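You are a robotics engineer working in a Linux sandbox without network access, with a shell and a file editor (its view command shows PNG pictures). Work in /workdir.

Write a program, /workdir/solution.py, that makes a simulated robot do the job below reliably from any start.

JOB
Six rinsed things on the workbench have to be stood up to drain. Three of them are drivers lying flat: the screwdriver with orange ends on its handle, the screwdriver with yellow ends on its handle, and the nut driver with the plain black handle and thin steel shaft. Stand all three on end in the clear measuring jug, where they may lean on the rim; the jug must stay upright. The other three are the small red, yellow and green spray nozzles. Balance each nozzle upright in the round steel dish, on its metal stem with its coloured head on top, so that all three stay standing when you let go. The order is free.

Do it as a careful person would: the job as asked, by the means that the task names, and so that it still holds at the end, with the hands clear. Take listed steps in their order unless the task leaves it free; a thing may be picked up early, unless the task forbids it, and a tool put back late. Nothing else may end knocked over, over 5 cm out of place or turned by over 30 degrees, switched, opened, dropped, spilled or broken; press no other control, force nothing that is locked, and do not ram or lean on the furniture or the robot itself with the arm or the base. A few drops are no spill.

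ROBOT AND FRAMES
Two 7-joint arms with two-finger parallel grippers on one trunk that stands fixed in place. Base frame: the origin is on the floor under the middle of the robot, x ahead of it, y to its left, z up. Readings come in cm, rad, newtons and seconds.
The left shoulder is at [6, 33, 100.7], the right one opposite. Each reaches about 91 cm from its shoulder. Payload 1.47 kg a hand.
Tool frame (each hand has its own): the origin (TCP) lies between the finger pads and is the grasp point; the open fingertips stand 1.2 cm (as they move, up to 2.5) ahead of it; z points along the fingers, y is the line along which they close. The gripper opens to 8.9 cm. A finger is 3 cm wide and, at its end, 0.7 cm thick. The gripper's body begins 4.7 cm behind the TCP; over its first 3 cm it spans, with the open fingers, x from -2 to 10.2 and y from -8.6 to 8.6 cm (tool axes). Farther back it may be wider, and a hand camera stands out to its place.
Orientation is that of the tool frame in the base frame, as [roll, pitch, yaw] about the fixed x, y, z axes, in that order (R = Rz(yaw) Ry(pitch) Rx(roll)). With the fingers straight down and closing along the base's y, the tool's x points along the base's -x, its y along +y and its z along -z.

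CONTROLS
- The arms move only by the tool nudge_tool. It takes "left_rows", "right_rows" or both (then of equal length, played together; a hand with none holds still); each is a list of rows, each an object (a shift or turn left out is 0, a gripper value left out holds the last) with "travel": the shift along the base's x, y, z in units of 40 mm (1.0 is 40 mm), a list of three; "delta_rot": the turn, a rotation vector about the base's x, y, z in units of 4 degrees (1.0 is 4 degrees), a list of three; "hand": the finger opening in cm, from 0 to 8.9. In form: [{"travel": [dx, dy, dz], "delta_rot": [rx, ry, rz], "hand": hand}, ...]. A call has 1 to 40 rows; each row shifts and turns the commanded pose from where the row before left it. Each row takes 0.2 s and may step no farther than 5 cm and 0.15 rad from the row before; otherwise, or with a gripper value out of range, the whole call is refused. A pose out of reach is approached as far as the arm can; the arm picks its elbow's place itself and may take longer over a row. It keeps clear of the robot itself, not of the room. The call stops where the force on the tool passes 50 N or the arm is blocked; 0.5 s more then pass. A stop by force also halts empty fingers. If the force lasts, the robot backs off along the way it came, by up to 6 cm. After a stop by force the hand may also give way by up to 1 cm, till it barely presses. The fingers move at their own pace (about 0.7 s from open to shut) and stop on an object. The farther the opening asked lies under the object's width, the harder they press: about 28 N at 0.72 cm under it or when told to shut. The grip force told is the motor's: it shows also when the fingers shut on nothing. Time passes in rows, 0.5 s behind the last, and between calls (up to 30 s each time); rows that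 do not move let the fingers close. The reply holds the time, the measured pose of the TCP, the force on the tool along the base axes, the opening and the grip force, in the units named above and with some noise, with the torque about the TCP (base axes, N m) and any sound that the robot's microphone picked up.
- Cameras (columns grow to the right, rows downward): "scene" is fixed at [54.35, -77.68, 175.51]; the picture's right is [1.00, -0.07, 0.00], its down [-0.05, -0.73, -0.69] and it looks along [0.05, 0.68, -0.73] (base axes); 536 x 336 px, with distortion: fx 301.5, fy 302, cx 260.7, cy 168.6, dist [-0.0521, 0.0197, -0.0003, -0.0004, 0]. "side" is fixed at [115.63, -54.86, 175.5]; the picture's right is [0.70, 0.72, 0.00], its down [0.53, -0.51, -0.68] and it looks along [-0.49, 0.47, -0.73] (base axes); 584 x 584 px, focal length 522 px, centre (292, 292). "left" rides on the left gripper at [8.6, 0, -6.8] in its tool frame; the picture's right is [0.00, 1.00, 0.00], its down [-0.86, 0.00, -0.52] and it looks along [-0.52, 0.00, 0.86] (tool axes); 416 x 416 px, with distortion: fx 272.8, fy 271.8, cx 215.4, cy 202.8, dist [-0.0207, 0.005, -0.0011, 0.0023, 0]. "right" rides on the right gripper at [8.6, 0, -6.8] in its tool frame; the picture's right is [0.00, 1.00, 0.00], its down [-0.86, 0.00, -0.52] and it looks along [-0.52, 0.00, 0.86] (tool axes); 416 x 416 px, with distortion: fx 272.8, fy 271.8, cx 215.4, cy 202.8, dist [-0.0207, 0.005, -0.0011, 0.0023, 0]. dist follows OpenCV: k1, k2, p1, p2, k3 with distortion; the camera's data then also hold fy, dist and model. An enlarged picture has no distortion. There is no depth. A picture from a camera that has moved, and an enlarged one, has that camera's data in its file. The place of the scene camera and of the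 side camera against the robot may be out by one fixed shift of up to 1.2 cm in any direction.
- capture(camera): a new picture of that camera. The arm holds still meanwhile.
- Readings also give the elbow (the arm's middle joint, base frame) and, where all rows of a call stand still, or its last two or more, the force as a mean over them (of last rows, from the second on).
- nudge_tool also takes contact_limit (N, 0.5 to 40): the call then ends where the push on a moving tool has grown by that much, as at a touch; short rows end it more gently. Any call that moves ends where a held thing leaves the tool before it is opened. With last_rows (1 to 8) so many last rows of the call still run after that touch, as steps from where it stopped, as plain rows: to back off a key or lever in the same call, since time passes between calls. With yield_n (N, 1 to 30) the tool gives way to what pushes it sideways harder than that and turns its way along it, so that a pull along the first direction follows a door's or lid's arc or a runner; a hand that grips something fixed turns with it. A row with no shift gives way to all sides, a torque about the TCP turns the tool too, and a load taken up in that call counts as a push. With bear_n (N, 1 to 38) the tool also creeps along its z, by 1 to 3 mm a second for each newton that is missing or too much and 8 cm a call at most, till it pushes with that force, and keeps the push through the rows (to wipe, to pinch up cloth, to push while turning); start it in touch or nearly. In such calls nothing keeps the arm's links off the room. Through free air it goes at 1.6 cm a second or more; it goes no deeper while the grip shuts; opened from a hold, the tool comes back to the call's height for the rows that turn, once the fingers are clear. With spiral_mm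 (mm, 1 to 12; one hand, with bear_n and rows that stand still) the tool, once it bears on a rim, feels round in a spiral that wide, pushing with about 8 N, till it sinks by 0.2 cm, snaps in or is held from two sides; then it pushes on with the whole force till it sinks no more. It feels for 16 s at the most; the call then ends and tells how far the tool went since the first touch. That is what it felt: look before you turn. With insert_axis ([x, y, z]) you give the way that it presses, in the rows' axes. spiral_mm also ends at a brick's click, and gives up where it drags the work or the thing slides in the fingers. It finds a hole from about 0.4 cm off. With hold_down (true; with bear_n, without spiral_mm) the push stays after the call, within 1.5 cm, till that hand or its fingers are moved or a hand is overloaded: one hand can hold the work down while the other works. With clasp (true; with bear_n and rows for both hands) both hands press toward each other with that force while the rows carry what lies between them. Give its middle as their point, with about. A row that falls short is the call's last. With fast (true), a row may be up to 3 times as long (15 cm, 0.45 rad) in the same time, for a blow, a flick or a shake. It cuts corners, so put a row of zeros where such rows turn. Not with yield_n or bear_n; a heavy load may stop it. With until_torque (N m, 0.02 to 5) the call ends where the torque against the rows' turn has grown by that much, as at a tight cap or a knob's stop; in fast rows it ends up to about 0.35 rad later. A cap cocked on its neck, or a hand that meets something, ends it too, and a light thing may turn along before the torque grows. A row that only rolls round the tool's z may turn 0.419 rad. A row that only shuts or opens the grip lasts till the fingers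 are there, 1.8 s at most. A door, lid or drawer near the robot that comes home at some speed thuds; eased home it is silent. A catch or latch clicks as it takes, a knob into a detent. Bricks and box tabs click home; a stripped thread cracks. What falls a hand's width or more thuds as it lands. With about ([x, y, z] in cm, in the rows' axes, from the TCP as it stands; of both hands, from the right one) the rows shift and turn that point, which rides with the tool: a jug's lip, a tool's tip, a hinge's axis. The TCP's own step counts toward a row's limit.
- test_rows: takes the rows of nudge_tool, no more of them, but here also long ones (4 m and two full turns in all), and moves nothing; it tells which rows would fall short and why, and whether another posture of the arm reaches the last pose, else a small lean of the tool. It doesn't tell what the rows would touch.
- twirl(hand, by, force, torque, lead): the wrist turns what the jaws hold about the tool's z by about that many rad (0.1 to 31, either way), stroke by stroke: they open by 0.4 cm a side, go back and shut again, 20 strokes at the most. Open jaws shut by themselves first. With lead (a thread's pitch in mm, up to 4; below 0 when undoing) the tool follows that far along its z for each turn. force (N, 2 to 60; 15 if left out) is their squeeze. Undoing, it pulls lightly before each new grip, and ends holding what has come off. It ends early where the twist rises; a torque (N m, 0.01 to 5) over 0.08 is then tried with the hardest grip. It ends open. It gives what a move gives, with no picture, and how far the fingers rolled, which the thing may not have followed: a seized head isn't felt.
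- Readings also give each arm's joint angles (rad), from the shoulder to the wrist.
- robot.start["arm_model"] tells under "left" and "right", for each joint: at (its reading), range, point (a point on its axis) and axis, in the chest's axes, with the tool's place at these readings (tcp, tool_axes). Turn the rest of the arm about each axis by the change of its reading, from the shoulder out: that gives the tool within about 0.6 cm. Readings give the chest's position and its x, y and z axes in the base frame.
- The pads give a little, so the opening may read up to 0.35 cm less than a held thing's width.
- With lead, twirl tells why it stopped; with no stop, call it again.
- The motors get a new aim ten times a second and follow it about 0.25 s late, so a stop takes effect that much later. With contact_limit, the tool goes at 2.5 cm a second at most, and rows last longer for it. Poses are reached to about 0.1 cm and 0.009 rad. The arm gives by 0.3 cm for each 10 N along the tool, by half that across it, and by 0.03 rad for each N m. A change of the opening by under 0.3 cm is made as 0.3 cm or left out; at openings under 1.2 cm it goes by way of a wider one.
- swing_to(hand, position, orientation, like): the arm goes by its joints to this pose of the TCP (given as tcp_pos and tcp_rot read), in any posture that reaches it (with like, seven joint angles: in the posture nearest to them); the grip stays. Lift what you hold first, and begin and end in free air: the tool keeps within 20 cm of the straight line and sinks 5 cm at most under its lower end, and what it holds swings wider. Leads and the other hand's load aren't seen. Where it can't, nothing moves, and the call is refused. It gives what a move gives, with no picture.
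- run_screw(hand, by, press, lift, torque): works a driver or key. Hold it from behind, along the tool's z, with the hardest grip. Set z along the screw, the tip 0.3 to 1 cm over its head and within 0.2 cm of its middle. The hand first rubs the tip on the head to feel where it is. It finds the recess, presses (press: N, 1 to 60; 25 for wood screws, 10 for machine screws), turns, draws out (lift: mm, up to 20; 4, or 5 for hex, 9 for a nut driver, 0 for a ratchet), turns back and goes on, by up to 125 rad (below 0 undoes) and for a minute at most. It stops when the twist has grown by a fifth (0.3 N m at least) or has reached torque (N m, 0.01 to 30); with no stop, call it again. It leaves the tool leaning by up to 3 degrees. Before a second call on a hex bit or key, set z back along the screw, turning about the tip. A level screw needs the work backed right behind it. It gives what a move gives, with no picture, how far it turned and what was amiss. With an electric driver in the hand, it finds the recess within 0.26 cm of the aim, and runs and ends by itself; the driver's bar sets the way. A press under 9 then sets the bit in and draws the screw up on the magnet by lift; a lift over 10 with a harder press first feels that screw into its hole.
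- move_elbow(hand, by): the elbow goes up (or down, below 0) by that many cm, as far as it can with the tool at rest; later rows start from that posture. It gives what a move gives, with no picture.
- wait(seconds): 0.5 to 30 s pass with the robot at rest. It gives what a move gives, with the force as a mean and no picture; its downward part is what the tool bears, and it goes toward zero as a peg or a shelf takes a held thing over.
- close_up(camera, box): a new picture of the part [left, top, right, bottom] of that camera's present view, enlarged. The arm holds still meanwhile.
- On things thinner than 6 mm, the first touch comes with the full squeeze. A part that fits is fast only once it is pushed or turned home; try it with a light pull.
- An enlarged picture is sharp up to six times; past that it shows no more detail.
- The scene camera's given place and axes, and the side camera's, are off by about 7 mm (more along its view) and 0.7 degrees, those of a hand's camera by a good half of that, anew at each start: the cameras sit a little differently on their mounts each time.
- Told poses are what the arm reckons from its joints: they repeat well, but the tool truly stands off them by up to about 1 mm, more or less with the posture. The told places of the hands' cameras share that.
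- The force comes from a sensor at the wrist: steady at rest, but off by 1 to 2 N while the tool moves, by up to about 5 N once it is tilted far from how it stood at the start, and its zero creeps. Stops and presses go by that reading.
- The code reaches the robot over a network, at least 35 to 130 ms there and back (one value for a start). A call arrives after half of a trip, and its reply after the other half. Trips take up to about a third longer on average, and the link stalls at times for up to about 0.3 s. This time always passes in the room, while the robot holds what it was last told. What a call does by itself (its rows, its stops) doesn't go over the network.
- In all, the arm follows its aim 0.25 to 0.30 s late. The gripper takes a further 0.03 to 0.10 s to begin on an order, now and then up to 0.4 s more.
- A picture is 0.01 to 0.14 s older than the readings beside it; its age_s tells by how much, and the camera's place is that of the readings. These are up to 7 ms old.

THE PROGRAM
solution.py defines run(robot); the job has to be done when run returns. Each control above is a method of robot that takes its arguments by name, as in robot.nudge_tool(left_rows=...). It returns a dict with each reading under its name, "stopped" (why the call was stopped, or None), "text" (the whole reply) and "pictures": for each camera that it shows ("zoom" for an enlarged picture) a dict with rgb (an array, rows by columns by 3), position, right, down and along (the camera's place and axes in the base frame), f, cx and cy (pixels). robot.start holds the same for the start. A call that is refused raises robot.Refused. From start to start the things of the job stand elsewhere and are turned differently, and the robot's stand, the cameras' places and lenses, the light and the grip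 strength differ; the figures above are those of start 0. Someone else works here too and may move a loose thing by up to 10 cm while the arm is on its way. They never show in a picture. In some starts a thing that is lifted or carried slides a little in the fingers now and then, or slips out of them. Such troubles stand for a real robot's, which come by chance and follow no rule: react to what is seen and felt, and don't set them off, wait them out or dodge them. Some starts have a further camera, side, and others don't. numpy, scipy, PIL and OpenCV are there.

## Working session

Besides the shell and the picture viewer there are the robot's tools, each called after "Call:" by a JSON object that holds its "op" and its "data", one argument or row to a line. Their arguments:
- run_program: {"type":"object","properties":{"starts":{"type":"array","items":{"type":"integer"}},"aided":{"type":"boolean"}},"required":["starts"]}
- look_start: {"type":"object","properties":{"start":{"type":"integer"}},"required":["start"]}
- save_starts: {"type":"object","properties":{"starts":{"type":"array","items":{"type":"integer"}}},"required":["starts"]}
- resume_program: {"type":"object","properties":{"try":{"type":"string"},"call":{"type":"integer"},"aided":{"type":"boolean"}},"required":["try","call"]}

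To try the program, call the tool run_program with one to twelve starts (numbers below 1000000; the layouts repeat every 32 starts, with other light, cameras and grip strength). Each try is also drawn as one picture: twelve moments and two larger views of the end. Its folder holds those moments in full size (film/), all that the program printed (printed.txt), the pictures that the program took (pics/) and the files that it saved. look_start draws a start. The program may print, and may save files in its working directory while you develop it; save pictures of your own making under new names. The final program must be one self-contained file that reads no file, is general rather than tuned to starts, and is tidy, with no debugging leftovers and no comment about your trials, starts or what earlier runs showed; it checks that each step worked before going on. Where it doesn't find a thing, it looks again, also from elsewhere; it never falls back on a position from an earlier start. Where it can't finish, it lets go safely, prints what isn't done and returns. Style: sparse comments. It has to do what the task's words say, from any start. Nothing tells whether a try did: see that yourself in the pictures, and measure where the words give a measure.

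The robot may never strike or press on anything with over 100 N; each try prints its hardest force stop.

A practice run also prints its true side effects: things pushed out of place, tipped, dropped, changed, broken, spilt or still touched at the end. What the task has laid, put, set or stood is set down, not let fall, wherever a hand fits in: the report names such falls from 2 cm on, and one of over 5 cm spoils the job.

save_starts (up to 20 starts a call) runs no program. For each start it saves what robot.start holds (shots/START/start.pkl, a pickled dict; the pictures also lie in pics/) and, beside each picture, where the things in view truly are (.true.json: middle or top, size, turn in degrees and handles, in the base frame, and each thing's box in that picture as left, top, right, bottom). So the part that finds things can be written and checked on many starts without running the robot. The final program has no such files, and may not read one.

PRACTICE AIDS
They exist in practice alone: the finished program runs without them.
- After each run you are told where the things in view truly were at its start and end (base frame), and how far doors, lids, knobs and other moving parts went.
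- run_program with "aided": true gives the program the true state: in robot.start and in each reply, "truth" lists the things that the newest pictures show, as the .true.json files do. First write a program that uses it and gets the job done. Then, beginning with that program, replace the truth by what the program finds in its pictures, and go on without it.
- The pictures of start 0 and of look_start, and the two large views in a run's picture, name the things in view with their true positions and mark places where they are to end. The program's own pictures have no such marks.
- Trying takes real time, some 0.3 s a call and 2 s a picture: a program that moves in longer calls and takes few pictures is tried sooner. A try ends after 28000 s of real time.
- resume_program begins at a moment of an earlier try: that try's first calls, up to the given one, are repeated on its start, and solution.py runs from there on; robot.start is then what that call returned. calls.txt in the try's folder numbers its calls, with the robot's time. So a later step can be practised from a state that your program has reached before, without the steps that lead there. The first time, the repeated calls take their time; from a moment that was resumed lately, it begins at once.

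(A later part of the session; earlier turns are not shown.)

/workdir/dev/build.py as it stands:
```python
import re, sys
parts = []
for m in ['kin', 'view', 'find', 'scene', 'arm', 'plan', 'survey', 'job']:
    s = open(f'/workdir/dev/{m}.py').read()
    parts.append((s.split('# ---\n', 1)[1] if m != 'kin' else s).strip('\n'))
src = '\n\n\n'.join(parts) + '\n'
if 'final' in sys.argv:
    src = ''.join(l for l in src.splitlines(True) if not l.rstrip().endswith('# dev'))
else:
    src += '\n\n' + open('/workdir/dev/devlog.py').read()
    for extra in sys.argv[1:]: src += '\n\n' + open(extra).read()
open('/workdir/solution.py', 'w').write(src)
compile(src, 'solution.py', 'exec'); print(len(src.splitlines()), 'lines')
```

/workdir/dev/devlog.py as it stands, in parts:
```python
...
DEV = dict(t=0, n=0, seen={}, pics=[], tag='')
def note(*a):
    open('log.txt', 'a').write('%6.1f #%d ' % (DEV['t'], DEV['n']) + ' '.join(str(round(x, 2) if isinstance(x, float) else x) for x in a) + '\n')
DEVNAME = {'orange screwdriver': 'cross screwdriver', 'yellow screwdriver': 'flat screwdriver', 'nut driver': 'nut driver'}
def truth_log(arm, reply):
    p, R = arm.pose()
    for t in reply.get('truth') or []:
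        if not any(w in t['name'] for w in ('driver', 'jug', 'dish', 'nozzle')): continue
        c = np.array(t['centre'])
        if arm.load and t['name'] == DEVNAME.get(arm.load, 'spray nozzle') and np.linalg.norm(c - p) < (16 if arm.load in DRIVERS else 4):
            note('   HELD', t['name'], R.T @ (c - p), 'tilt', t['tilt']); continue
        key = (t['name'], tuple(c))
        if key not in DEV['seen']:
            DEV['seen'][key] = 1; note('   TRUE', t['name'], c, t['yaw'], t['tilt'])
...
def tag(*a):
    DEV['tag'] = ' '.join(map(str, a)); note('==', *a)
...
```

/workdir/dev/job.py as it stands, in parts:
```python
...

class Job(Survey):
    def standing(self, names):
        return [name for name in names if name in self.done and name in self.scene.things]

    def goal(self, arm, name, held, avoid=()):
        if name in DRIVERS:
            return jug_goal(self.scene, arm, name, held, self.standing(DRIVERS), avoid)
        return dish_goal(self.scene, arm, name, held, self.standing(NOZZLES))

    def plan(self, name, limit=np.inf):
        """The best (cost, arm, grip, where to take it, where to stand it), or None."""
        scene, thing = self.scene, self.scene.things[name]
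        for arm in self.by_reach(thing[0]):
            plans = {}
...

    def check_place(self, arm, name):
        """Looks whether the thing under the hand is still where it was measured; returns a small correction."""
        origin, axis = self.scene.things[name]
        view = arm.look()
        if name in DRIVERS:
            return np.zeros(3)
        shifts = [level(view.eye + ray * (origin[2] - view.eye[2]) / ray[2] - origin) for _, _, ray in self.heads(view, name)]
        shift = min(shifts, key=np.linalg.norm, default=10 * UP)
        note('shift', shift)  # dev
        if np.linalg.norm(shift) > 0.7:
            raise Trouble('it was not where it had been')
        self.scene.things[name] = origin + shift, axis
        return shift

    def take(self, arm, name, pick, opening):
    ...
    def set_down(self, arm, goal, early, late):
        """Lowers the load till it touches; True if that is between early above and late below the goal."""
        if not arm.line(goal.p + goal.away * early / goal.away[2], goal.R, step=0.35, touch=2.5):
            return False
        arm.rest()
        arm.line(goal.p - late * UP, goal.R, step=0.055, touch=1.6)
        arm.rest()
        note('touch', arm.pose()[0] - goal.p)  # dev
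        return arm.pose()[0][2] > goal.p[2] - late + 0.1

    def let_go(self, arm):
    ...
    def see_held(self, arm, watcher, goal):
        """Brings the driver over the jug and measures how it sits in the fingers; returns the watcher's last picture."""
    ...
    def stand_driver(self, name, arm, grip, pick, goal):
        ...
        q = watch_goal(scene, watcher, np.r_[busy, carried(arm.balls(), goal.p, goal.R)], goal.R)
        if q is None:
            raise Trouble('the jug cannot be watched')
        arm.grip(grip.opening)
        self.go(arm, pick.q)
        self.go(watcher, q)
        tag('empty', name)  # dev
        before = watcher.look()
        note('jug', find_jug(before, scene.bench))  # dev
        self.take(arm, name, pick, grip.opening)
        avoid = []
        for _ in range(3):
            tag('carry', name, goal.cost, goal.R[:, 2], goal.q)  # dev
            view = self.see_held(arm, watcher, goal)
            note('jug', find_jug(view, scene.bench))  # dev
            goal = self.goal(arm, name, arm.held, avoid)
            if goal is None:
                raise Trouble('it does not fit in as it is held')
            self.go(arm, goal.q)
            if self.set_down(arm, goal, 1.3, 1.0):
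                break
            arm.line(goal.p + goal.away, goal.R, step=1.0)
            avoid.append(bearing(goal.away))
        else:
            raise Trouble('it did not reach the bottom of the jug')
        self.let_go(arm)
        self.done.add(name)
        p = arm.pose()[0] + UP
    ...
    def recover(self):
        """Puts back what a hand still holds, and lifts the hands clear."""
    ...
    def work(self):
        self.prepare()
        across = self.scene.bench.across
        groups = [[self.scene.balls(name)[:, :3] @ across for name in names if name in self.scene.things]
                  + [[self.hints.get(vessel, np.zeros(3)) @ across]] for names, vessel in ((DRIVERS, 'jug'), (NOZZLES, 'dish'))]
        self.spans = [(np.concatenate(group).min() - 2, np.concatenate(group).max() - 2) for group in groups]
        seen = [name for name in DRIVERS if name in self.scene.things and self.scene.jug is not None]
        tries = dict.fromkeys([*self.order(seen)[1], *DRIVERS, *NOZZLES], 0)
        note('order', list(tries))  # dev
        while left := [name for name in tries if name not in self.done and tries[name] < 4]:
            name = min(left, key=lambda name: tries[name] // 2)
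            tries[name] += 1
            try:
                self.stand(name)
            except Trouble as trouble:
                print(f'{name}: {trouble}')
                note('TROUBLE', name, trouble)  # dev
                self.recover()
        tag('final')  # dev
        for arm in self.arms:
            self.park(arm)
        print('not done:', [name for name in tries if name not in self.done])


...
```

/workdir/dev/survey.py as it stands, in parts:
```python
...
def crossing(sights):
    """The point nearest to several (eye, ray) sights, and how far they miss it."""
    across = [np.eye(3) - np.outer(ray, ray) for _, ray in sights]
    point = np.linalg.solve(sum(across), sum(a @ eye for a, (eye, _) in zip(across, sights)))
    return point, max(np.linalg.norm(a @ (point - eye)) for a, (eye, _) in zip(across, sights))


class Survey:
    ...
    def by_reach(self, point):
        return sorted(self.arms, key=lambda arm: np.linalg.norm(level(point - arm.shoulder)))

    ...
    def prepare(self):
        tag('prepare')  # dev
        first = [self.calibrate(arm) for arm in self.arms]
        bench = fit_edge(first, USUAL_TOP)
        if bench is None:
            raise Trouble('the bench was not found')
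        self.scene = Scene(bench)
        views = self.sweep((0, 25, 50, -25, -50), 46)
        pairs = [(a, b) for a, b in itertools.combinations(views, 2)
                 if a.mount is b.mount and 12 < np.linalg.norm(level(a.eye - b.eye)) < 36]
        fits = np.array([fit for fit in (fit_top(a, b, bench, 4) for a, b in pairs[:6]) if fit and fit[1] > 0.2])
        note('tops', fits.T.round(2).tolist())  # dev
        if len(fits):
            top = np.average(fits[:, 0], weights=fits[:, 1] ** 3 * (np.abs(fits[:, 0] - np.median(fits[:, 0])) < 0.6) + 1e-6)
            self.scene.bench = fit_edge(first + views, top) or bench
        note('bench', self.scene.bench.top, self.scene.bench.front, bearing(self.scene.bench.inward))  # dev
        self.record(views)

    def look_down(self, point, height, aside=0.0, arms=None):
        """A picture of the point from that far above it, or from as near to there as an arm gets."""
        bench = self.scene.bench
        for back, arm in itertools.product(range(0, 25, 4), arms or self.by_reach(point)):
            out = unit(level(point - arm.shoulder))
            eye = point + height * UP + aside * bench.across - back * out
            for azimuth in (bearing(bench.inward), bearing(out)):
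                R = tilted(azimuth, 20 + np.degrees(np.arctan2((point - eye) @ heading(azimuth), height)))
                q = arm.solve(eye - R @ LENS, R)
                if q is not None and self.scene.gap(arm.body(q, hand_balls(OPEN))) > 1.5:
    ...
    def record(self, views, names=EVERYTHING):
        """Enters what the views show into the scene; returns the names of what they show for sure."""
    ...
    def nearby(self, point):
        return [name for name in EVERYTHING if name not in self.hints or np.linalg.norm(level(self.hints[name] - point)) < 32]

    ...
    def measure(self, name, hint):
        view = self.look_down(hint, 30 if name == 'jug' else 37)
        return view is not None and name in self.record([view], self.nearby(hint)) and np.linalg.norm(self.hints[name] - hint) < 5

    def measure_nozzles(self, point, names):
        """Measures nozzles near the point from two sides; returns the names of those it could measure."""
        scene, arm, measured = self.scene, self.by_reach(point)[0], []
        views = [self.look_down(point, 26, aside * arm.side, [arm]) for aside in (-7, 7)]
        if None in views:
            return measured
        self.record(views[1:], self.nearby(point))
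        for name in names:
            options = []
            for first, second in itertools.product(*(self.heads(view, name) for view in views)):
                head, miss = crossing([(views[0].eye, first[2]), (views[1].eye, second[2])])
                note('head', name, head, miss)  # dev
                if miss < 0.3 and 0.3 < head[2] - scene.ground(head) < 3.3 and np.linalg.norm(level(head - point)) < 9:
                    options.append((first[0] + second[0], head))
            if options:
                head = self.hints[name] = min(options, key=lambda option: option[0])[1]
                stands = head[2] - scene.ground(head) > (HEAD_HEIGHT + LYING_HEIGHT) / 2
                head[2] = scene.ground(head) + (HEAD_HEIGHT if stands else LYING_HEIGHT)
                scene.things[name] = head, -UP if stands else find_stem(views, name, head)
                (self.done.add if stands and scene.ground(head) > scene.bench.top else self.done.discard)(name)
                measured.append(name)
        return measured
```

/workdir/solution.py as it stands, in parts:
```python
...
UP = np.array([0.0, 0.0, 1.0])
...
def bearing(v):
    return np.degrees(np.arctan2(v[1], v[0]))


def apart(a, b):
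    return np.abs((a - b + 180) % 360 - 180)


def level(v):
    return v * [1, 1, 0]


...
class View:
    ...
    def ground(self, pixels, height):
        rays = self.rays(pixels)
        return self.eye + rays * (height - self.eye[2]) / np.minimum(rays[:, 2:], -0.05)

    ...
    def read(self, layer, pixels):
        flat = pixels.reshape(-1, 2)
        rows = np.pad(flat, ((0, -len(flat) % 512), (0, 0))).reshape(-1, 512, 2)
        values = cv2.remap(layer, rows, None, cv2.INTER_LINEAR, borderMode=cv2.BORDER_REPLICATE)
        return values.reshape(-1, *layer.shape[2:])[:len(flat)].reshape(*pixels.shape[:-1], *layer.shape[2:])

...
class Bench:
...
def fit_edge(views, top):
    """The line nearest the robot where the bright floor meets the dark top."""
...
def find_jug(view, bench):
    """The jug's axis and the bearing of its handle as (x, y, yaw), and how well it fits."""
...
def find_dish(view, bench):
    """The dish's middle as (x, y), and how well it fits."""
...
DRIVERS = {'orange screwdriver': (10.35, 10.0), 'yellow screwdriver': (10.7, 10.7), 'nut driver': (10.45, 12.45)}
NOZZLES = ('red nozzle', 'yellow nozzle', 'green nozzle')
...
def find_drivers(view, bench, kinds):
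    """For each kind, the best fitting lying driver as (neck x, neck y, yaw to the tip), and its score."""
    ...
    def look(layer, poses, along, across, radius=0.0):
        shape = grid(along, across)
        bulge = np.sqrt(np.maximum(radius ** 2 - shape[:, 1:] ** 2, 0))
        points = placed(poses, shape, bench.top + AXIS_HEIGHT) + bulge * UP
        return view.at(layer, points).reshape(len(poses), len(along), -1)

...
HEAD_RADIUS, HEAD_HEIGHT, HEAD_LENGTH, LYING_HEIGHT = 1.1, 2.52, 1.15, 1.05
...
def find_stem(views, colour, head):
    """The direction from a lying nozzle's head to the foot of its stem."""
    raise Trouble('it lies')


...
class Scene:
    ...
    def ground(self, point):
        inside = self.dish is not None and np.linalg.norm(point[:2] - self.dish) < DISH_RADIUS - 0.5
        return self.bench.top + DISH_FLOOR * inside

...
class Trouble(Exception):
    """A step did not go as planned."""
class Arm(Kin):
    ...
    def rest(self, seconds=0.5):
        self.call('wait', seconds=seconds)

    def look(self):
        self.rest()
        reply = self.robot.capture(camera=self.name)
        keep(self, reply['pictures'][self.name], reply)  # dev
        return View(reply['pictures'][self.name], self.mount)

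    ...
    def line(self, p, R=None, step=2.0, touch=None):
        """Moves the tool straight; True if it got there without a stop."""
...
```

View /tmp/m.png

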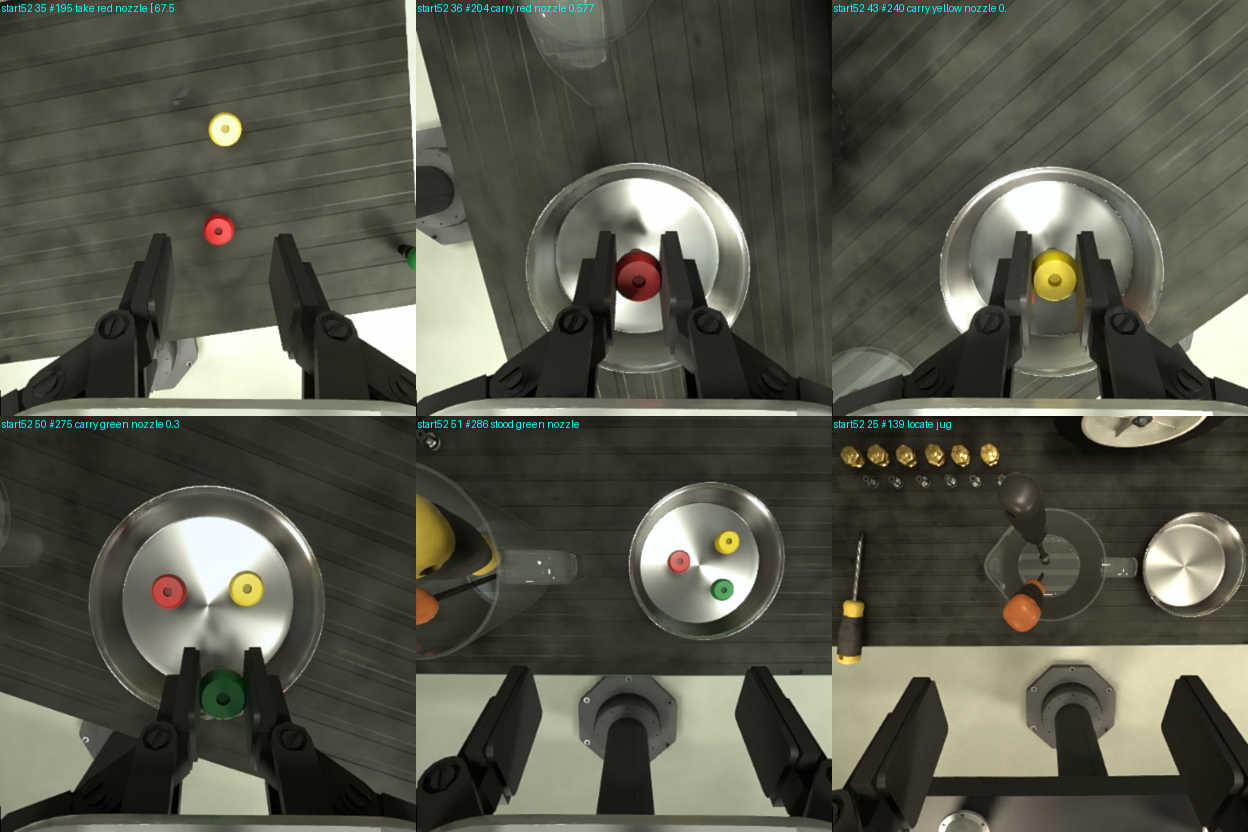

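```bash
cd /workdir/dev; python - <<'E'
import re
s=open('survey.py').read()
s=s.replace("""            self.scene.bench = fit_edge(first + views, top) or bench
        note('bench', self.scene.bench.top, self.scene.bench.front, bearing(self.scene.bench.inward))  # dev
        self.record(views)
""","""            self.scene.bench = fit_edge(first + views, top) or bench
        note('bench', self.scene.bench.top, self.scene.bench.front, bearing(self.scene.bench.inward))  # dev
        self.record(views)
        # A standing nozzle, seen from two sides, tells the top's height more exactly than the grain does.
        for name in NOZZLES:
            heads = self.sight_heads(self.hints[name], NOZZLES)[0] if name in self.hints else {}
            tops = [head[2] - HEAD_HEIGHT for head in heads.values() if abs(head[2] - HEAD_HEIGHT - self.scene.bench.top) < 1.2]
            if tops:
                self.scene.bench = fit_edge(first + views, np.median(tops)) or self.scene.bench
                self.record(views)
                break
        note('bench', self.scene.bench.top, self.scene.bench.front, bearing(self.scene.bench.inward))  # dev
""")
i=s.index("    def measure_nozzles")
s=s[:i]+'''    def sight_heads(self, point, names):
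        """The heads of nozzles near the point, measured from two sides, and the two pictures."""
        scene, arm, heads = self.scene, self.by_reach(point)[0], {}
        views = [self.look_down(point, 26, aside * arm.side, [arm]) for aside in (-7, 7)]
        if None in views:
            return heads, views
        self.record(views[1:], self.nearby(point))
        for name in names:
            options = []
            for first, second in itertools.product(*(self.heads(view, name) for view in views)):
                head, miss = crossing([(views[0].eye, first[2]), (views[1].eye, second[2])])
                note('head', name, head, miss)  # dev
                if miss < 0.3 and 0.3 < head[2] - scene.ground(head) < 3.8 and np.linalg.norm(level(head - point)) < 9:
                    options.append((first[0] + second[0], head))
            if options:
                heads[name] = min(options, key=lambda option: option[0])[1]
        return heads, views

    def measure_nozzles(self, point, names):
        """Enters the nozzles near the point into the scene; returns the names of those it could measure."""
        scene, (heads, views) = self.scene, self.sight_heads(point, names)
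        for name, head in heads.items():
            stands = head[2] - scene.ground(head) > (HEAD_HEIGHT + LYING_HEIGHT) / 2
            head[2] = scene.ground(head) + (HEAD_HEIGHT if stands else LYING_HEIGHT)
            self.hints[name] = head
            (self.done.add if stands and scene.ground(head) > scene.bench.top else self.done.discard)(name)
            scene.things[name] = head, -UP if stands else find_stem(views, name, head)
        return list(heads)
'''
open('survey.py','w').write(s)

s=open('job.py').read()
s=s.replace('''    def check_place(self, arm, name):
        """Looks whether the thing under the hand is still where it was measured; returns a small correction."""
        origin, axis = self.scene.things[name]
        view = arm.look()
        if name in DRIVERS:
            return np.zeros(3)
        shifts = [level(view.eye + ray * (origin[2] - view.eye[2]) / ray[2] - origin) for _, _, ray in self.heads(view, name)]
        shift = min(shifts, key=np.linalg.norm, default=10 * UP)
        note('shift', shift)  # dev
        if np.linalg.norm(shift) > 0.7:
            raise Trouble('it was not where it had been')
        self.scene.things[name] = origin + shift, axis
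        return shift
''','''    def insist(self, seen, name, place):
        """Raises Trouble if a thing isn't seen in its place, unless that place has been doubted and measured again."""
        if not seen and np.linalg.norm(self.doubted.get(name, np.inf) - place[:2]) > 0.6:
            self.doubted[name] = place[:2]
            raise Trouble(f'the {name} was not where it had been')

    def check_place(self, arm, name):
        """Looks whether the thing under the hand is still where it was measured; returns a small correction."""
        origin, axis = self.scene.things[name]
        view = arm.look()
        if name in DRIVERS:
            pose, quality = find_drivers(view, self.scene.bench, [name]).get(name, (np.zeros(3), 0))
            shift = level(pose - origin)
            note('shift', shift, apart(pose[2], bearing(axis)), quality)  # dev
            in_line = np.linalg.norm(np.cross(shift, axis)) < 0.6 and apart(pose[2], bearing(axis)) < 6
            self.insist(quality > 0.35 and in_line and abs(shift @ axis) < 1.3, name, origin)
            return np.zeros(3)
        shifts = [level(view.eye + ray * (origin[2] - view.eye[2]) / ray[2] - origin) for _, _, ray in self.heads(view, name)]
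        shift = min(shifts, key=np.linalg.norm, default=10 * UP)
        note('shift', shift)  # dev
        seen = np.linalg.norm(shift) < 0.7
        self.insist(seen, name, origin)
        self.scene.things[name] = origin + seen * shift, axis
        return seen * shift

    def check_vessel(self, view, name):
        place, quality = (find_jug if name == 'jug' else find_dish)(view, self.scene.bench)
        known = getattr(self.scene, name)
        note(name, place, quality)  # dev
        self.insist(quality > 0.2 and np.linalg.norm(place[:2] - known[:2]) < 0.9, name, known)
''')
s=s.replace('''        arm.line(goal.p - late * UP, goal.R, step=0.055, touch=1.6)
        arm.rest()
        note('touch', arm.pose()[0] - goal.p)  # dev
        return arm.pose()[0][2] > goal.p[2] - late + 0.1
''','''        touched = not arm.line(goal.p - late * UP, goal.R, step=0.055, touch=1.6)
        arm.rest()
        note('touch', touched, arm.pose()[0] - goal.p)  # dev
        return touched
''')
s=s.replace("        note('jug', find_jug(before, scene.bench))  # dev\n","        self.check_vessel(before, 'jug')\n")
s=s.replace("""            view = self.see_held(arm, watcher, goal)
            note('jug', find_jug(view, scene.bench))  # dev
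""","""            self.check_vessel(self.see_held(arm, watcher, goal), 'jug')
""")
s=s.replace("self.set_down(arm, goal, 1.3, 1.0)","self.set_down(arm, goal, 1.0, 1.8)")
s=s.replace("""        view = arm.look()
        note('dish', find_dish(view, self.scene.bench))  # dev
""","""        self.check_vessel(arm.look(), 'dish')
""")
s=s.replace("""                self.recover()
        tag('final')""","""                try:
                    self.recover()
                except Trouble as trouble:
                    note('TROUBLE in recover', name, trouble)  # dev
                    print(f'{name}: {trouble}')
        tag('final')""")
s=s.replace("""class Job(Survey):
""","""class Job(Survey):
    def __init__(self, robot):
        super().__init__(robot)
        self.doubted, self.source, self.spans = {}, None, None

""")
open('job.py','w').write(s)

s=open('devlog.py').read()
s=s.replace("if arm.load and t['name'] == DEVNAME.get(arm.load, 'spray nozzle') and np.linalg.norm(c - p) < (16 if arm.load in DRIVERS else 4):\n            note('   HELD', t['name'], R.T @ (c - p), 'tilt', t['tilt']); continue",
"""if any(a.load and t['name'] == DEVNAME.get(a.load, 'spray nozzle') and np.linalg.norm(c - a.pose()[0]) < (12 if a.load in DRIVERS else 4) for a in DEV['arms'].values()):
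            a = [a for a in DEV['arms'].values() if a.load][0]; p, R = a.pose()
            note('   HELD', t['name'], R.T @ (c - p), 'tilt', t['tilt']); continue""")
s=s.replace("    p, R = arm.pose()\n    for t in reply","    DEV.setdefault('arms', {})[arm.name] = arm\n    for t in reply")
open('devlog.py','w').write(s)
E
cd ..; python dev/build.py; python -m pyflakes solution.py 2>&1 | head
```

```text
1452 lines
python3.13: No module named pyflakes
```

Call:
{"op": "run_program", "data": {
  "starts": [66,70,74,76,78,81,86,88],
  "aided": true
}}

```text
start 66: the program ran to its end; ended at 634 s after 302 calls; force stops 0; side effects: nozzle green tipped; picture: runs/015_start66/film.png
truly, at the start (base frame, cm): cross screwdriver middle [70.0, -29.0, 87.5], turned -45.0 degrees; measuring jug middle [62.0, -41.1, 93.2], turned 52.0 degrees; flat screwdriver middle [74.3, -24.7, 87.5], turned -45.0 degrees; nut driver middle [83.2, -8.0, 87.5], turned 52.0 degrees; spray nozzle middle [24.2, -76.1, 87.5], turned 58.0 degrees; steel parts dish middle [47.7, -58.5, 88.1], turned -21.0 degrees; spray nozzle middle [15.1, -78.1, 87.5], turned 158.0 degrees; spray nozzle middle [28.9, -55.1, 87.5], turned -109.0 degrees
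truly, at the end (base frame, cm): cross screwdriver middle [58.4, -45.6, 96.2], turned 43.0 degrees; measuring jug middle [62.0, -41.1, 93.2], turned 52.0 degrees; flat screwdriver middle [58.8, -39.1, 96.9], turned -57.0 degrees; nut driver middle [64.6, -42.6, 97.8], turned 167.0 degrees; spray nozzle middle [47.6, -61.4, 88.9], turned 34.0 degrees; steel parts dish middle [47.7, -58.5, 88.1], turned -21.0 degrees; spray nozzle middle [50.0, -57.2, 88.9], turned -95.0 degrees; spray nozzle middle [28.5, -60.9, 86.9], turned -141.0 degrees; on button middle [67.5, -62.1, 121.4], slid to -0.0 (shut 0.0, open 0.4); off button middle [67.5, -62.1, 119.4], slid to -0.0 (shut 0.0, open 0.4); wheel middle [67.9, -58.4, 96.2], turned to -0.0 degrees (shut 0.0, open 360.0)
truly, parts that move: on button slides from 0 (shut) to 4 (open) mm: -0 at the start, -0 to -0 on the way, -0 at the end; wheel turns from 0 (shut) to 360 (open) degrees: -0 at the start, -0 to -0 on the way, -0 at the end; motor fan turns from 0 (shut) to 360 (open) degrees: 0 at the start, 0 to 0 on the way, 0 at the end; coupler sleeve slides from 0 (shut) to 5 (open) mm: -0 at the start, -0 to -0 on the way, -0 at the end; pressure knob turns from 0 (shut) to 330 (open) degrees: 0 at the start, 0 to 0 on the way, 0 at the end; off button slides from 0 (shut) to 4 (open) mm: -0 at the start, -0 to -0 on the way, -0 at the end; warning tag turns from 0 (shut) to 80 (open) degrees: -0 at the start, -0 to -0 on the way, -0 at the end; test button slides from 0 (shut) to 3 (open) mm: -0 at the start, -0 to -0 on the way, -0 at the end
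orange screwdriver: the jug was not where it had been
green nozzle: the grip missed
green nozzle: it lies
green nozzle: it lies
green nozzle: it lies
not done: ['green nozzle']

start 70: the program ran to its end; ended at 705 s after 337 calls; force stops 0; side effects: none; picture: runs/015_start70/film.png
truly, at the start (base frame, cm): cross screwdriver middle [65.2, 28.7, 87.5], turned -180.0 degrees; measuring jug middle [66.2, 10.2, 93.2], turned 153.0 degrees; flat screwdriver middle [65.6, 44.7, 87.5], turned -169.0 degrees; nut driver middle [70.0, 36.0, 87.5], turned 0.0 degrees; spray nozzle middle [60.5, -33.2, 87.5], turned -106.0 degrees; steel parts dish middle [76.0, -13.0, 88.1], turned -114.0 degrees; spray nozzle middle [71.7, -27.8, 87.5], turned -115.0 degrees; spray nozzle middle [60.1, -17.7, 87.5], turned -4.0 degrees
truly, at the end (base frame, cm): cross screwdriver middle [64.7, 7.4, 96.4], turned 56.0 degrees; measuring jug middle [66.2, 10.2, 93.2], turned 153.0 degrees; flat screwdriver middle [66.8, 13.2, 96.9], turned -91.0 degrees; nut driver middle [71.2, 8.3, 97.7], turned 160.0 degrees; spray nozzle middle [75.2, -15.5, 88.9], turned -29.0 degrees; steel parts dish middle [76.0, -13.0, 88.1], turned -114.0 degrees; spray nozzle middle [73.9, -11.1, 88.9], turned -164.0 degrees; spray nozzle middle [78.7, -12.2, 88.9], turned -3.0 degrees
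truly, parts that move: on button slides from 0 (shut) to 4 (open) mm: -0 at the start, -0 to -0 on the way, -0 at the end; off button slides from 0 (shut) to 4 (open) mm: -0 at the start, -0 to -0 on the way, -0 at the end; wheel turns from 0 (shut) to 360 (open) degrees: -0 at the start, -0 to -0 on the way, -0 at the end; warning tag turns from 0 (shut) to 80 (open) degrees: -0 at the start, -0 to -0 on the way, -0 at the end; coupler sleeve slides from 0 (shut) to 5 (open) mm: -0 at the start, -0 to -0 on the way, -0 at the end; pressure knob turns from 0 (shut) to 330 (open) degrees: 0 at the start, 0 to 0 on the way, 0 at the end; torque setting grip turns from 0 (shut) to 300 (open) degrees: 0 at the start, 0 to 0 on the way, 0 at the end; motor fan turns from 0 (shut) to 360 (open) degrees: 0 at the start, 0 to 0 on the way, 0 at the end
yellow screwdriver: the fingers met something on the way down
yellow screwdriver: the yellow screwdriver was not where it had been
not done: []

start 74: the program ran to its end; ended at 660 s after 318 calls; force stops 0; side effects: nozzle yellow tipped; picture: runs/015_start74/film.png
truly, at the start (base frame, cm): cross screwdriver middle [70.0, 24.0, 87.5], turned 0.0 degrees; measuring jug middle [71.0, 10.5, 93.2], turned -90.0 degrees; flat screwdriver middle [69.1, 36.3, 87.5], turned -155.0 degrees; nut driver middle [70.4, 50.2, 87.5], turned 3.0 degrees; spray nozzle middle [70.9, -22.8, 87.5], turned 0.0 degrees; steel parts dish middle [76.1, -9.4, 88.1], turned -29.0 degrees; spray nozzle middle [63.3, -45.3, 87.5], turned 119.0 degrees; spray nozzle middle [64.0, -36.9, 87.5], turned 79.0 degrees
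truly, at the end (base frame, cm): cross screwdriver middle [70.4, 15.6, 96.1], turned -82.0 degrees; measuring jug middle [71.0, 10.5, 93.2], turned -90.0 degrees; flat screwdriver middle [68.6, 9.3, 96.7], turned 49.0 degrees; nut driver middle [74.4, 11.1, 97.8], turned 166.0 degrees; spray nozzle middle [77.5, -11.6, 88.9], turned -8.0 degrees; steel parts dish middle [76.1, -9.4, 88.1], turned -29.0 degrees; spray nozzle middle [65.1, -45.3, 86.9], turned 101.0 degrees; spray nozzle middle [73.2, -9.5, 88.9], turned 87.0 degrees
truly, parts that move: on button slides from 0 (shut) to 4 (open) mm: -0 at the start, -0 to -0 on the way, -0 at the end; wheel turns from 0 (shut) to 360 (open) degrees: -0 at the start, -0 to -0 on the way, -0 at the end; warning tag turns from 0 (shut) to 80 (open) degrees: -0 at the start, -0 to -0 on the way, -0 at the end; coupler sleeve slides from 0 (shut) to 5 (open) mm: -0 at the start, -0 to -0 on the way, -0 at the end; pressure knob turns from 0 (shut) to 330 (open) degrees: 0 at the start, 0 to 0 on the way, 0 at the end; torque setting grip turns from 0 (shut) to 300 (open) degrees: 0 at the start, 0 to 0 on the way, 0 at the end; off button slides from 0 (shut) to 4 (open) mm: -0 at the start, -0 to -0 on the way, -0 at the end; motor fan turns from 0 (shut) to 360 (open) degrees: 0 at the start, 0 to 0 on the way, 0 at the end
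yellow screwdriver: the grip missed
yellow nozzle: it slipped out of the fingers
yellow nozzle: it lies
yellow nozzle: it lies
yellow nozzle: it lies
not done: ['yellow nozzle']

start 76: the program ran to its end; ended at 648 s after 313 calls; force stops 0; side effects: none; picture: runs/015_start76/film.png
truly, at the start (base frame, cm): cross screwdriver middle [62.1, 16.4, 87.5], turned 88.0 degrees; measuring jug middle [78.3, 4.9, 93.2], turned 179.0 degrees; flat screwdriver middle [68.3, 32.7, 87.5], turned 180.0 degrees; nut driver middle [69.1, 42.0, 87.5], turned 2.0 degrees; spray nozzle middle [60.8, -47.7, 87.5], turned 28.0 degrees; steel parts dish middle [69.2, -15.4, 88.1], turned 92.0 degrees; spray nozzle middle [71.5, -29.4, 87.5], turned 131.0 degrees; spray nozzle middle [73.9, -42.0, 87.5], turned 126.0 degrees
truly, at the end (base frame, cm): cross screwdriver middle [80.0, 8.3, 96.5], turned -134.0 degrees; measuring jug middle [78.3, 4.9, 93.2], turned 179.0 degrees; flat screwdriver middle [80.5, 1.9, 97.0], turned 135.0 degrees; nut driver middle [75.9, 5.3, 97.7], turned 16.0 degrees; spray nozzle middle [69.7, -13.0, 88.9], turned 119.0 degrees; steel parts dish middle [69.2, -15.4, 88.1], turned 92.0 degrees; spray nozzle middle [71.1, -17.5, 88.9], turned 84.0 degrees; spray nozzle middle [66.2, -16.5, 88.9], turned 150.0 degrees
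truly, parts that move: on button slides from 0 (shut) to 4 (open) mm: -0 at the start, -0 to -0 on the way, -0 at the end; off button slides from 0 (shut) to 4 (open) mm: -0 at the start, -0 to -0 on the way, -0 at the end; wheel turns from 0 (shut) to 360 (open) degrees: -0 at the start, -0 to -0 on the way, -0 at the end; coupler sleeve slides from 0 (shut) to 5 (open) mm: -0 at the start, -0 to -0 on the way, -0 at the end; warning tag turns from 0 (shut) to 80 (open) degrees: -0 at the start, -0 to -0 on the way, -0 at the end; torque setting grip turns from 0 (shut) to 300 (open) degrees: 0 at the start, 0 to 0 on the way, 0 at the end; pressure knob turns from 0 (shut) to 330 (open) degrees: 0 at the start, 0 to 0 on the way, 0 at the end; motor fan turns from 0 (shut) to 360 (open) degrees: 0 at the start, 0 to 0 on the way, 0 at the end
yellow screwdriver: the jug was not where it had been
not done: []

start 78: the program ran to its end; ended at 579 s after 275 calls; force stops 0; side effects: none; picture: runs/015_start78/film.png
truly, at the start (base frame, cm): cross screwdriver middle [65.0, 24.0, 87.5], turned 0.0 degrees; measuring jug middle [64.2, 7.8, 93.2], turned 176.0 degrees; flat screwdriver middle [65.0, 30.0, 87.5], turned 0.0 degrees; nut driver middle [66.7, 50.3, 87.5], turned 165.0 degrees; spray nozzle middle [58.1, -28.6, 87.5], turned -70.0 degrees; steel parts dish middle [69.2, -13.5, 88.1], turned 29.0 degrees; spray nozzle middle [55.4, -45.0, 87.5], turned 73.0 degrees; spray nozzle middle [58.2, -50.0, 87.5], turned -119.0 degrees
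truly, at the end (base frame, cm): cross screwdriver middle [68.7, 6.5, 96.5], turned 155.0 degrees; measuring jug middle [64.2, 7.8, 93.2], turned 176.0 degrees; flat screwdriver middle [62.7, 5.6, 96.9], turned 46.0 degrees; nut driver middle [65.6, 11.7, 97.7], turned -90.0 degrees; spray nozzle middle [69.5, -10.8, 88.9], turned 2.0 degrees; steel parts dish middle [69.2, -13.5, 88.1], turned 29.0 degrees; spray nozzle middle [71.1, -15.2, 88.9], turned 44.0 degrees; spray nozzle middle [66.5, -15.0, 88.9], turned -84.0 degrees; coupler sleeve middle [86.8, 31.8, 120.9], slid to -0.0 (shut 0.0, open 0.5)
truly, parts that move: coupler sleeve slides from 0 (shut) to 5 (open) mm: -0 at the start, -0 to -0 on the way, -0 at the end; on button slides from 0 (shut) to 4 (open) mm: -0 at the start, -0 to -0 on the way, -0 at the end; off button slides from 0 (shut) to 4 (open) mm: -0 at the start, -0 to -0 on the way, -0 at the end; wheel turns from 0 (shut) to 360 (open) degrees: -0 at the start, -0 to -0 on the way, -0 at the end; warning tag turns from 0 (shut) to 80 (open) degrees: -0 at the start, -0 to -0 on the way, -0 at the end; motor fan turns from 0 (shut) to 360 (open) degrees: 0 at the start, 0 to 0 on the way, 0 at the end; pressure knob turns from 0 (shut) to 330 (open) degrees: 0 at the start, 0 to 0 on the way, 0 at the end; torque setting grip turns from 0 (shut) to 300 (open) degrees: 0 at the start, 0 to 0 on the way, 0 at the end
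not done: []

start 81: the program ran to its end; ended at 765 s after 375 calls; force stops 0; side effects: none; picture: runs/015_start81/film.png
truly, at the start (base frame, cm): cross screwdriver middle [70.0, 24.0, 87.5], turned 0.0 degrees; measuring jug middle [67.6, 8.4, 93.2], turned 6.0 degrees; flat screwdriver middle [70.0, 30.0, 87.5], turned 0.0 degrees; nut driver middle [66.9, 46.7, 87.5], turned 150.0 degrees; spray nozzle middle [78.2, -39.6, 87.5], turned -73.0 degrees; steel parts dish middle [66.8, -10.3, 88.1], turned 95.0 degrees; spray nozzle middle [64.4, -49.0, 87.5], turned 139.0 degrees; spray nozzle middle [80.5, -18.3, 87.5], turned -18.0 degrees
truly, at the end (base frame, cm): cross screwdriver middle [69.0, 7.1, 96.6], turned 154.0 degrees; measuring jug middle [67.6, 8.4, 93.2], turned 7.0 degrees; flat screwdriver middle [65.4, 11.8, 96.8], turned -86.0 degrees; nut driver middle [63.9, 5.2, 97.7], turned 63.0 degrees; spray nozzle middle [68.7, -11.9, 88.9], turned -107.0 degrees; steel parts dish middle [66.8, -10.3, 88.1], turned 95.0 degrees; spray nozzle middle [66.9, -7.1, 88.9], turned -114.0 degrees; spray nozzle middle [63.9, -11.1, 88.9], turned 6.0 degrees
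truly, parts that move: on button slides from 0 (shut) to 4 (open) mm: -0 at the start, -0 to -0 on the way, -0 at the end; off button slides from 0 (shut) to 4 (open) mm: -0 at the start, -0 to -0 on the way, -0 at the end; wheel turns from 0 (shut) to 360 (open) degrees: -0 at the start, -0 to -0 on the way, -0 at the end; warning tag turns from 0 (shut) to 80 (open) degrees: -0 at the start, -0 to -0 on the way, -0 at the end; coupler sleeve slides from 0 (shut) to 5 (open) mm: -0 at the start, -0 to -0 on the way, -0 at the end; pressure knob turns from 0 (shut) to 330 (open) degrees: 0 at the start, 0 to 0 on the way, 0 at the end; torque setting grip turns from 0 (shut) to 300 (open) degrees: 0 at the start, 0 to 0 on the way, 0 at the end; reset button slides from 0 (shut) to 3 (open) mm: -0 at the start, -0 to -0 on the way, -0 at the end
yellow screwdriver: it slipped out of the fingers
nut driver: the jug was not where it had been
nut driver: the nut driver was not where it had been
yellow nozzle: it slipped out of the fingers
nut driver: it slipped out of the fingers
not done: []

start 86: the program ran to its end; ended at 822 s after 395 calls; force stops 0; side effects: nozzle red tipped; picture: runs/015_start86/film.png
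truly, at the start (base frame, cm): cross screwdriver middle [70.0, 24.0, 87.5], turned 0.0 degrees; measuring jug middle [64.5, 11.6, 93.2], turned 178.0 degrees; flat screwdriver middle [70.0, 30.0, 87.5], turned 0.0 degrees; nut driver middle [66.7, 47.5, 87.5], turned -158.0 degrees; spray nozzle middle [60.4, -26.1, 87.5], turned 122.0 degrees; steel parts dish middle [77.1, -11.1, 88.1], turned -5.0 degrees; spray nozzle middle [66.1, -35.7, 87.5], turned 41.0 degrees; spray nozzle middle [75.8, -34.2, 87.5], turned -93.0 degrees
truly, at the end (base frame, cm): cross screwdriver middle [69.0, 10.6, 96.5], turned 161.0 degrees; measuring jug middle [64.5, 11.6, 93.2], turned 178.0 degrees; flat screwdriver middle [65.3, 15.2, 96.9], turned -85.0 degrees; nut driver middle [66.7, 47.5, 87.5], turned -158.0 degrees; spray nozzle middle [61.4, -34.5, 86.9], turned 138.0 degrees; steel parts dish middle [77.1, -11.1, 88.1], turned -5.0 degrees; spray nozzle middle [77.8, -13.7, 88.9], turned 31.0 degrees; spray nozzle middle [74.2, -10.2, 88.9], turned -105.0 degrees
truly, parts that move: on button slides from 0 (shut) to 4 (open) mm: -0 at the start, -0 to -0 on the way, -0 at the end; wheel turns from 0 (shut) to 360 (open) degrees: -0 at the start, -0 to -0 on the way, -0 at the end; coupler sleeve slides from 0 (shut) to 5 (open) mm: -0 at the start, -0 to -0 on the way, -0 at the end; pressure knob turns from 0 (shut) to 330 (open) degrees: 0 at the start, 0 to 0 on the way, 0 at the end; torque setting grip turns from 0 (shut) to 300 (open) degrees: 0 at the start, 0 to 0 on the way, 0 at the end; off button slides from 0 (shut) to 4 (open) mm: -0 at the start, -0 to -0 on the way, -0 at the end; ratchet wrench drive turns from 0 (shut) to 360 (open) degrees: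 -0 at the start, -0 to -0 on the way, -0 at the end; pliers handle turns from 0 (shut) to 24 (open) degrees: 16 at the start, 16 to 16 on the way, 16 at the end
nut driver: the nut driver was not where it had been
nut driver: it was not found
red nozzle: the grip missed
red nozzle: it lies
nut driver: the jug was not where it had been
nut driver: it was not found
red nozzle: it lies
red nozzle: it lies
not done: ['nut driver', 'red nozzle']

start 88: the program ran to its end; ended at 720 s after 347 calls; force stops 0; side effects: none; picture: runs/015_start88/film.png
truly, at the start (base frame, cm): cross screwdriver middle [70.0, 19.0, 87.5], turned 0.0 degrees; measuring jug middle [75.3, 3.0, 93.2], turned 175.0 degrees; flat screwdriver middle [70.0, 25.0, 87.5], turned 0.0 degrees; nut driver middle [68.1, 40.0, 87.5], turned 140.0 degrees; spray nozzle middle [66.6, -33.9, 87.5], turned -103.0 degrees; steel parts dish middle [75.9, -14.5, 88.1], turned 95.0 degrees; spray nozzle middle [74.8, -29.9, 87.5], turned 123.0 degrees; spray nozzle middle [70.1, -25.9, 87.5], turned -63.0 degrees
truly, at the end (base frame, cm): cross screwdriver middle [77.5, 6.0, 96.3], turned -114.0 degrees; measuring jug middle [75.3, 3.0, 93.2], turned 176.0 degrees; flat screwdriver middle [73.1, 3.3, 96.7], turned -15.0 degrees; nut driver middle [77.9, -0.5, 97.7], turned 110.0 degrees; spray nozzle middle [73.7, -12.6, 88.9], turned -147.0 degrees; steel parts dish middle [75.9, -14.5, 88.1], turned 95.0 degrees; spray nozzle middle [74.8, -16.9, 88.9], turned -164.0 degrees; spray nozzle middle [78.4, -13.7, 88.9], turned -54.0 degrees
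truly, parts that move: on button slides from 0 (shut) to 4 (open) mm: -0 at the start, -0 to -0 on the way, -0 at the end; off button slides from 0 (shut) to 4 (open) mm: -0 at the start, -0 to -0 on the way, -0 at the end; wheel turns from 0 (shut) to 360 (open) degrees: -0 at the start, -0 to -0 on the way, -0 at the end; coupler sleeve slides from 0 (shut) to 5 (open) mm: -0 at the start, -0 to -0 on the way, -0 at the end; warning tag turns from 0 (shut) to 80 (open) degrees: -0 at the start, -0 to -0 on the way, -0 at the end; pressure knob turns from 0 (shut) to 330 (open) degrees: 0 at the start, 0 to 0 on the way, 0 at the end; torque setting grip turns from 0 (shut) to 300 (open) degrees: 0 at the start, 0 to 0 on the way, 0 at the end; pliers handle turns from 0 (shut) to 24 (open) degrees: 16 at the start, 16 to 16 on the way, 16 at the end
orange screwdriver: the orange screwdriver was not where it had been
orange screwdriver: the orange screwdriver was not where it had been
nut driver: the nut driver was not where it had been
yellow nozzle: the yellow nozzle was not where it had been
not done: []
```

```bash
cd /workdir; for s in 66 74 86; do echo "=== $s"; grep -E "bench|mount" runs/015_start$s/log.txt; grep -n -B12 -A3 -E "TROUBLE.*(missed|slipped)" runs/015_start$s/log.txt | grep -vE "  off|route" | cut -d' ' -f2- | cut -c1-170; done
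```

```text
=== 66
   7.7 #4 mount [ 0.03 -0.2   0.28  0.1 ]
  17.3 #10 mount [-0.31  0.01  1.08 -0.16]
  41.0 #27 bench 85.89 57.9 -45.15
  74.7 #33 bench 85.79 57.9 -45.19
573.9 #263 head green nozzle [ 28.86 -55.17  88.52] 0.03
573.9 #263 == take green nozzle [ 29.06 -54.88  89.17] [-0.21 -0.31 -0.93] q [ 0.22 -0.64 -0.59  2.51 -0.71  1.4   2.12]
577.8 #264   r nudge [ 19.72 -56.07 105.11] w 4.6 g 0.0 F [0.4 0.2 0. ] T [-1.  3.  1.]  
580.9 #265   r nudge [ 29.08 -54.86  97.19] w 4.6 g 0.1 F [0.1 0.1 0.1] T [-1. -2.  0.]  
582.0 #267 shift [0.08 0.11 0.  ]
584.6 #268   r nudge [ 29.11 -54.8   92.67] w 4.6 g 0.0 F [0.3 0.2 0.1] T [-2.  1. -3.]  
584.6 #268    TRUE spray nozzle [ 28.5 -60.9  86.9] -141.0 73
588.1 #269   r nudge [ 29.15 -54.81  89.1 ] w 4.6 g 0.2 F [0.2 0.1 0.2] T [-1.  0. -2.]  
589.3 #270   r nudge [ 29.15 -54.81  89.12] w 0.0 g 22.9 F [0.3 0.2 0.1] T [-3.  1. -1.]  
591.7 #272   r nudge [ 29.16 -54.81  89.12] w 4.6 g 0.2 F [0.1 0.1 0.3] T [ 0. -2. -1.]  
591.7 #272 TROUBLE green nozzle the grip missed
593.9 #273   r nudge [ 29.12 -54.74  96.26] w 4.6 g 0.1 F [0.1 0.  0.1] T [ 2. -2. -3.]  
593.9 #273 == locate dish
=== 74
   7.7 #4 mount [-0.13  0.45  0.48 -0.27]
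  17.1 #10 mount [ 0.08 -0.    0.44 -0.35]
  45.4 #29 bench 85.84 57.75 -0.44
  79.8 #35 bench 85.9 57.75 -0.4
345.5 #140 jug [70.76 11.6  52.89] 0.40749806
345.5 #140 == take yellow screwdriver [75.77 39.01 88.82] [ 0.08  0.04 -1.  ] q [-0.07  0.86 -0.01  0.79 -0.02  1.41  0.34]
347.6 #141   l nudge [75.81 38.95 96.85] w 5.15 g 0.0 F [-0.2 -0.3  0.4] T [ 5. -3.  2.]  
348.9 #142   l nudge [75.73 39.05 96.74] w 5.15 g 0.1 F [-0.1 -0.3  0.1] T [ 5. -2.  1.]  
350.0 #144 shift [0.3  0.27 0.  ] 0.56 0.7019607
353.5 #145   l nudge [75.77 38.98 92.32] w 5.15 g 0.0 F [-0.4 -0.2  0. ] T [ 3. -6.  1.]  
353.5 #145    TRUE flat screwdriver [67.6 43.5 87.5] -153.0 0
357.1 #146   l nudge [75.81 38.96 88.9 ] w 5.15 g 0.1 F [ 0.  -0.4  0.1] T [6. 0. 1.]  
358.4 #147   l nudge [75.81 38.95 88.92] w 0.0 g 18.4 F [ 0.1 -0.3  0. ] T [5. 1. 1.]  
360.8 #149   l nudge [75.81 38.95 88.92] w 5.18 g 0.1 F [-0.1 -0.3  0. ] T [ 6. -2.  1.]  
360.8 #149 TROUBLE yellow screwdriver the grip missed
363.1 #150   l nudge [75.8  39.01 95.88] w 5.18 g 0.1 F [ 0.1 -0.4  0. ] T [8. 1. 1.]  
363.1 #150 == locate jug
--
542.4 #247 shift [ 0.05 -0.01  0.  ]
545.0 #248   r nudge [ 62.76 -45.13  92.79] w 4.57 g 0.1 F [ 0.  -0.4  0.3] T [7. 0. 1.]  
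548.7 #249   r nudge [ 62.79 -45.11  89.3 ] w 4.57 g 0.0 F [ 0.  -0.2  0.1] T [ 4. -1. -1.]  
550.0 #250   r nudge [ 62.79 -45.13  89.33] w 2.16 g 26.7 F [ 0.3 -0.5  0.5] T [6. 2. 0.]  
550.0 #250    TRUE spray nozzle [ 63.3 -45.3  87.6] 119.0 1
551.1 #251 expect [-0.39  0.    1.87]
553.4 #252   r nudge [ 62.76 -45.13  97.28] w 2.16 g 26.6 F [ 0.1 -0.3  0.1] T [5. 2. 0.]  
553.4 #252    HELD spray nozzle [-0.14  0.06  1.86] tilt 1
553.4 #252 == carry yellow nozzle 0.68 [ 0.37  0.02 -0.93] [ 0.4   0.56 -0.04  1.39 -0.13  0.82  0.37]
554.5 #253   r nudge [ 64.25 -42.9   97.61] w 0.0 g 22.3 F [0.2 0.1 0.2] T [ 1.  4. -2.] stopped in row 3 (right hand): the held thing left the tool; the commanded pose i
554.5 #253    TRUE spray nozzle [ 65.1 -45.3  86.9] 101.0 73
554.5 #253 TROUBLE yellow nozzle it slipped out of the fingers
554.5 #253 == locate dish
558.0 #254   r nudge [ 70.02  -9.12 114.94] w 0.0 g 22.2 F [ 0.  -0.4  0.8] T [5. 2. 0.]  
=== 86
   7.7 #4 mount [-0.32 -0.03 -0.24  0.22]
  17.2 #10 mount [-0.13  0.13 -0.57 -0.05]
  40.9 #28 bench 86.2 57.81 0.1
  75.9 #34 bench 85.9 57.79 0.1
487.0 #209 head red nozzle [ 60.42 -25.97  88.42] 0.02
487.0 #209 == take red nozzle [ 60.07 -26.01  89.28] [ 0.37  0.05 -0.93] q [ 0.13  0.01  0.    2.15  0.    0.6  -0.  ]
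489.6 #210   r nudge [ 54.6  -32.9  105.43] w 4.6 g 0.0 F [ 0.9 -0.1  0.8] T [ 4. 18.  1.]  
491.9 #211   r nudge [ 60.06 -26.11  97.22] w 4.6 g 0.1 F [0.5 0.4 0.6] T [-3. 12.  0.]  
493.0 #213 shift [-0.01 -0.06  0.  ]
495.6 #214   r nudge [ 60.06 -26.11  92.77] w 4.6 g 0.1 F [0.7 0.4 0.8] T [-5. 15.  0.]  
495.6 #214    TRUE spray nozzle [ 61.4 -34.5  86.9] 138.0 73
499.1 #215   r nudge [ 60.09 -26.09  89.34] w 4.6 g 0.2 F [0.8 0.  0.7] T [ 1. 17.  2.]  
500.4 #216   r nudge [ 60.09 -26.04  89.27] w 0.0 g 17.5 F [ 0.6 -0.3  0.4] T [ 5. 12.  3.]  
502.8 #218   r nudge [ 60.09 -26.04  89.27] w 4.6 g 0.2 F [ 0.5 -0.3  0.3] T [ 5. 11.  3.]  
502.8 #218 TROUBLE red nozzle the grip missed
505.8 #219   r nudge [ 60.08 -26.1   96.35] w 4.6 g 0.1 F [0.5 0.3 0.5] T [-3. 12.  0.]  
505.8 #219 == locate dish
```

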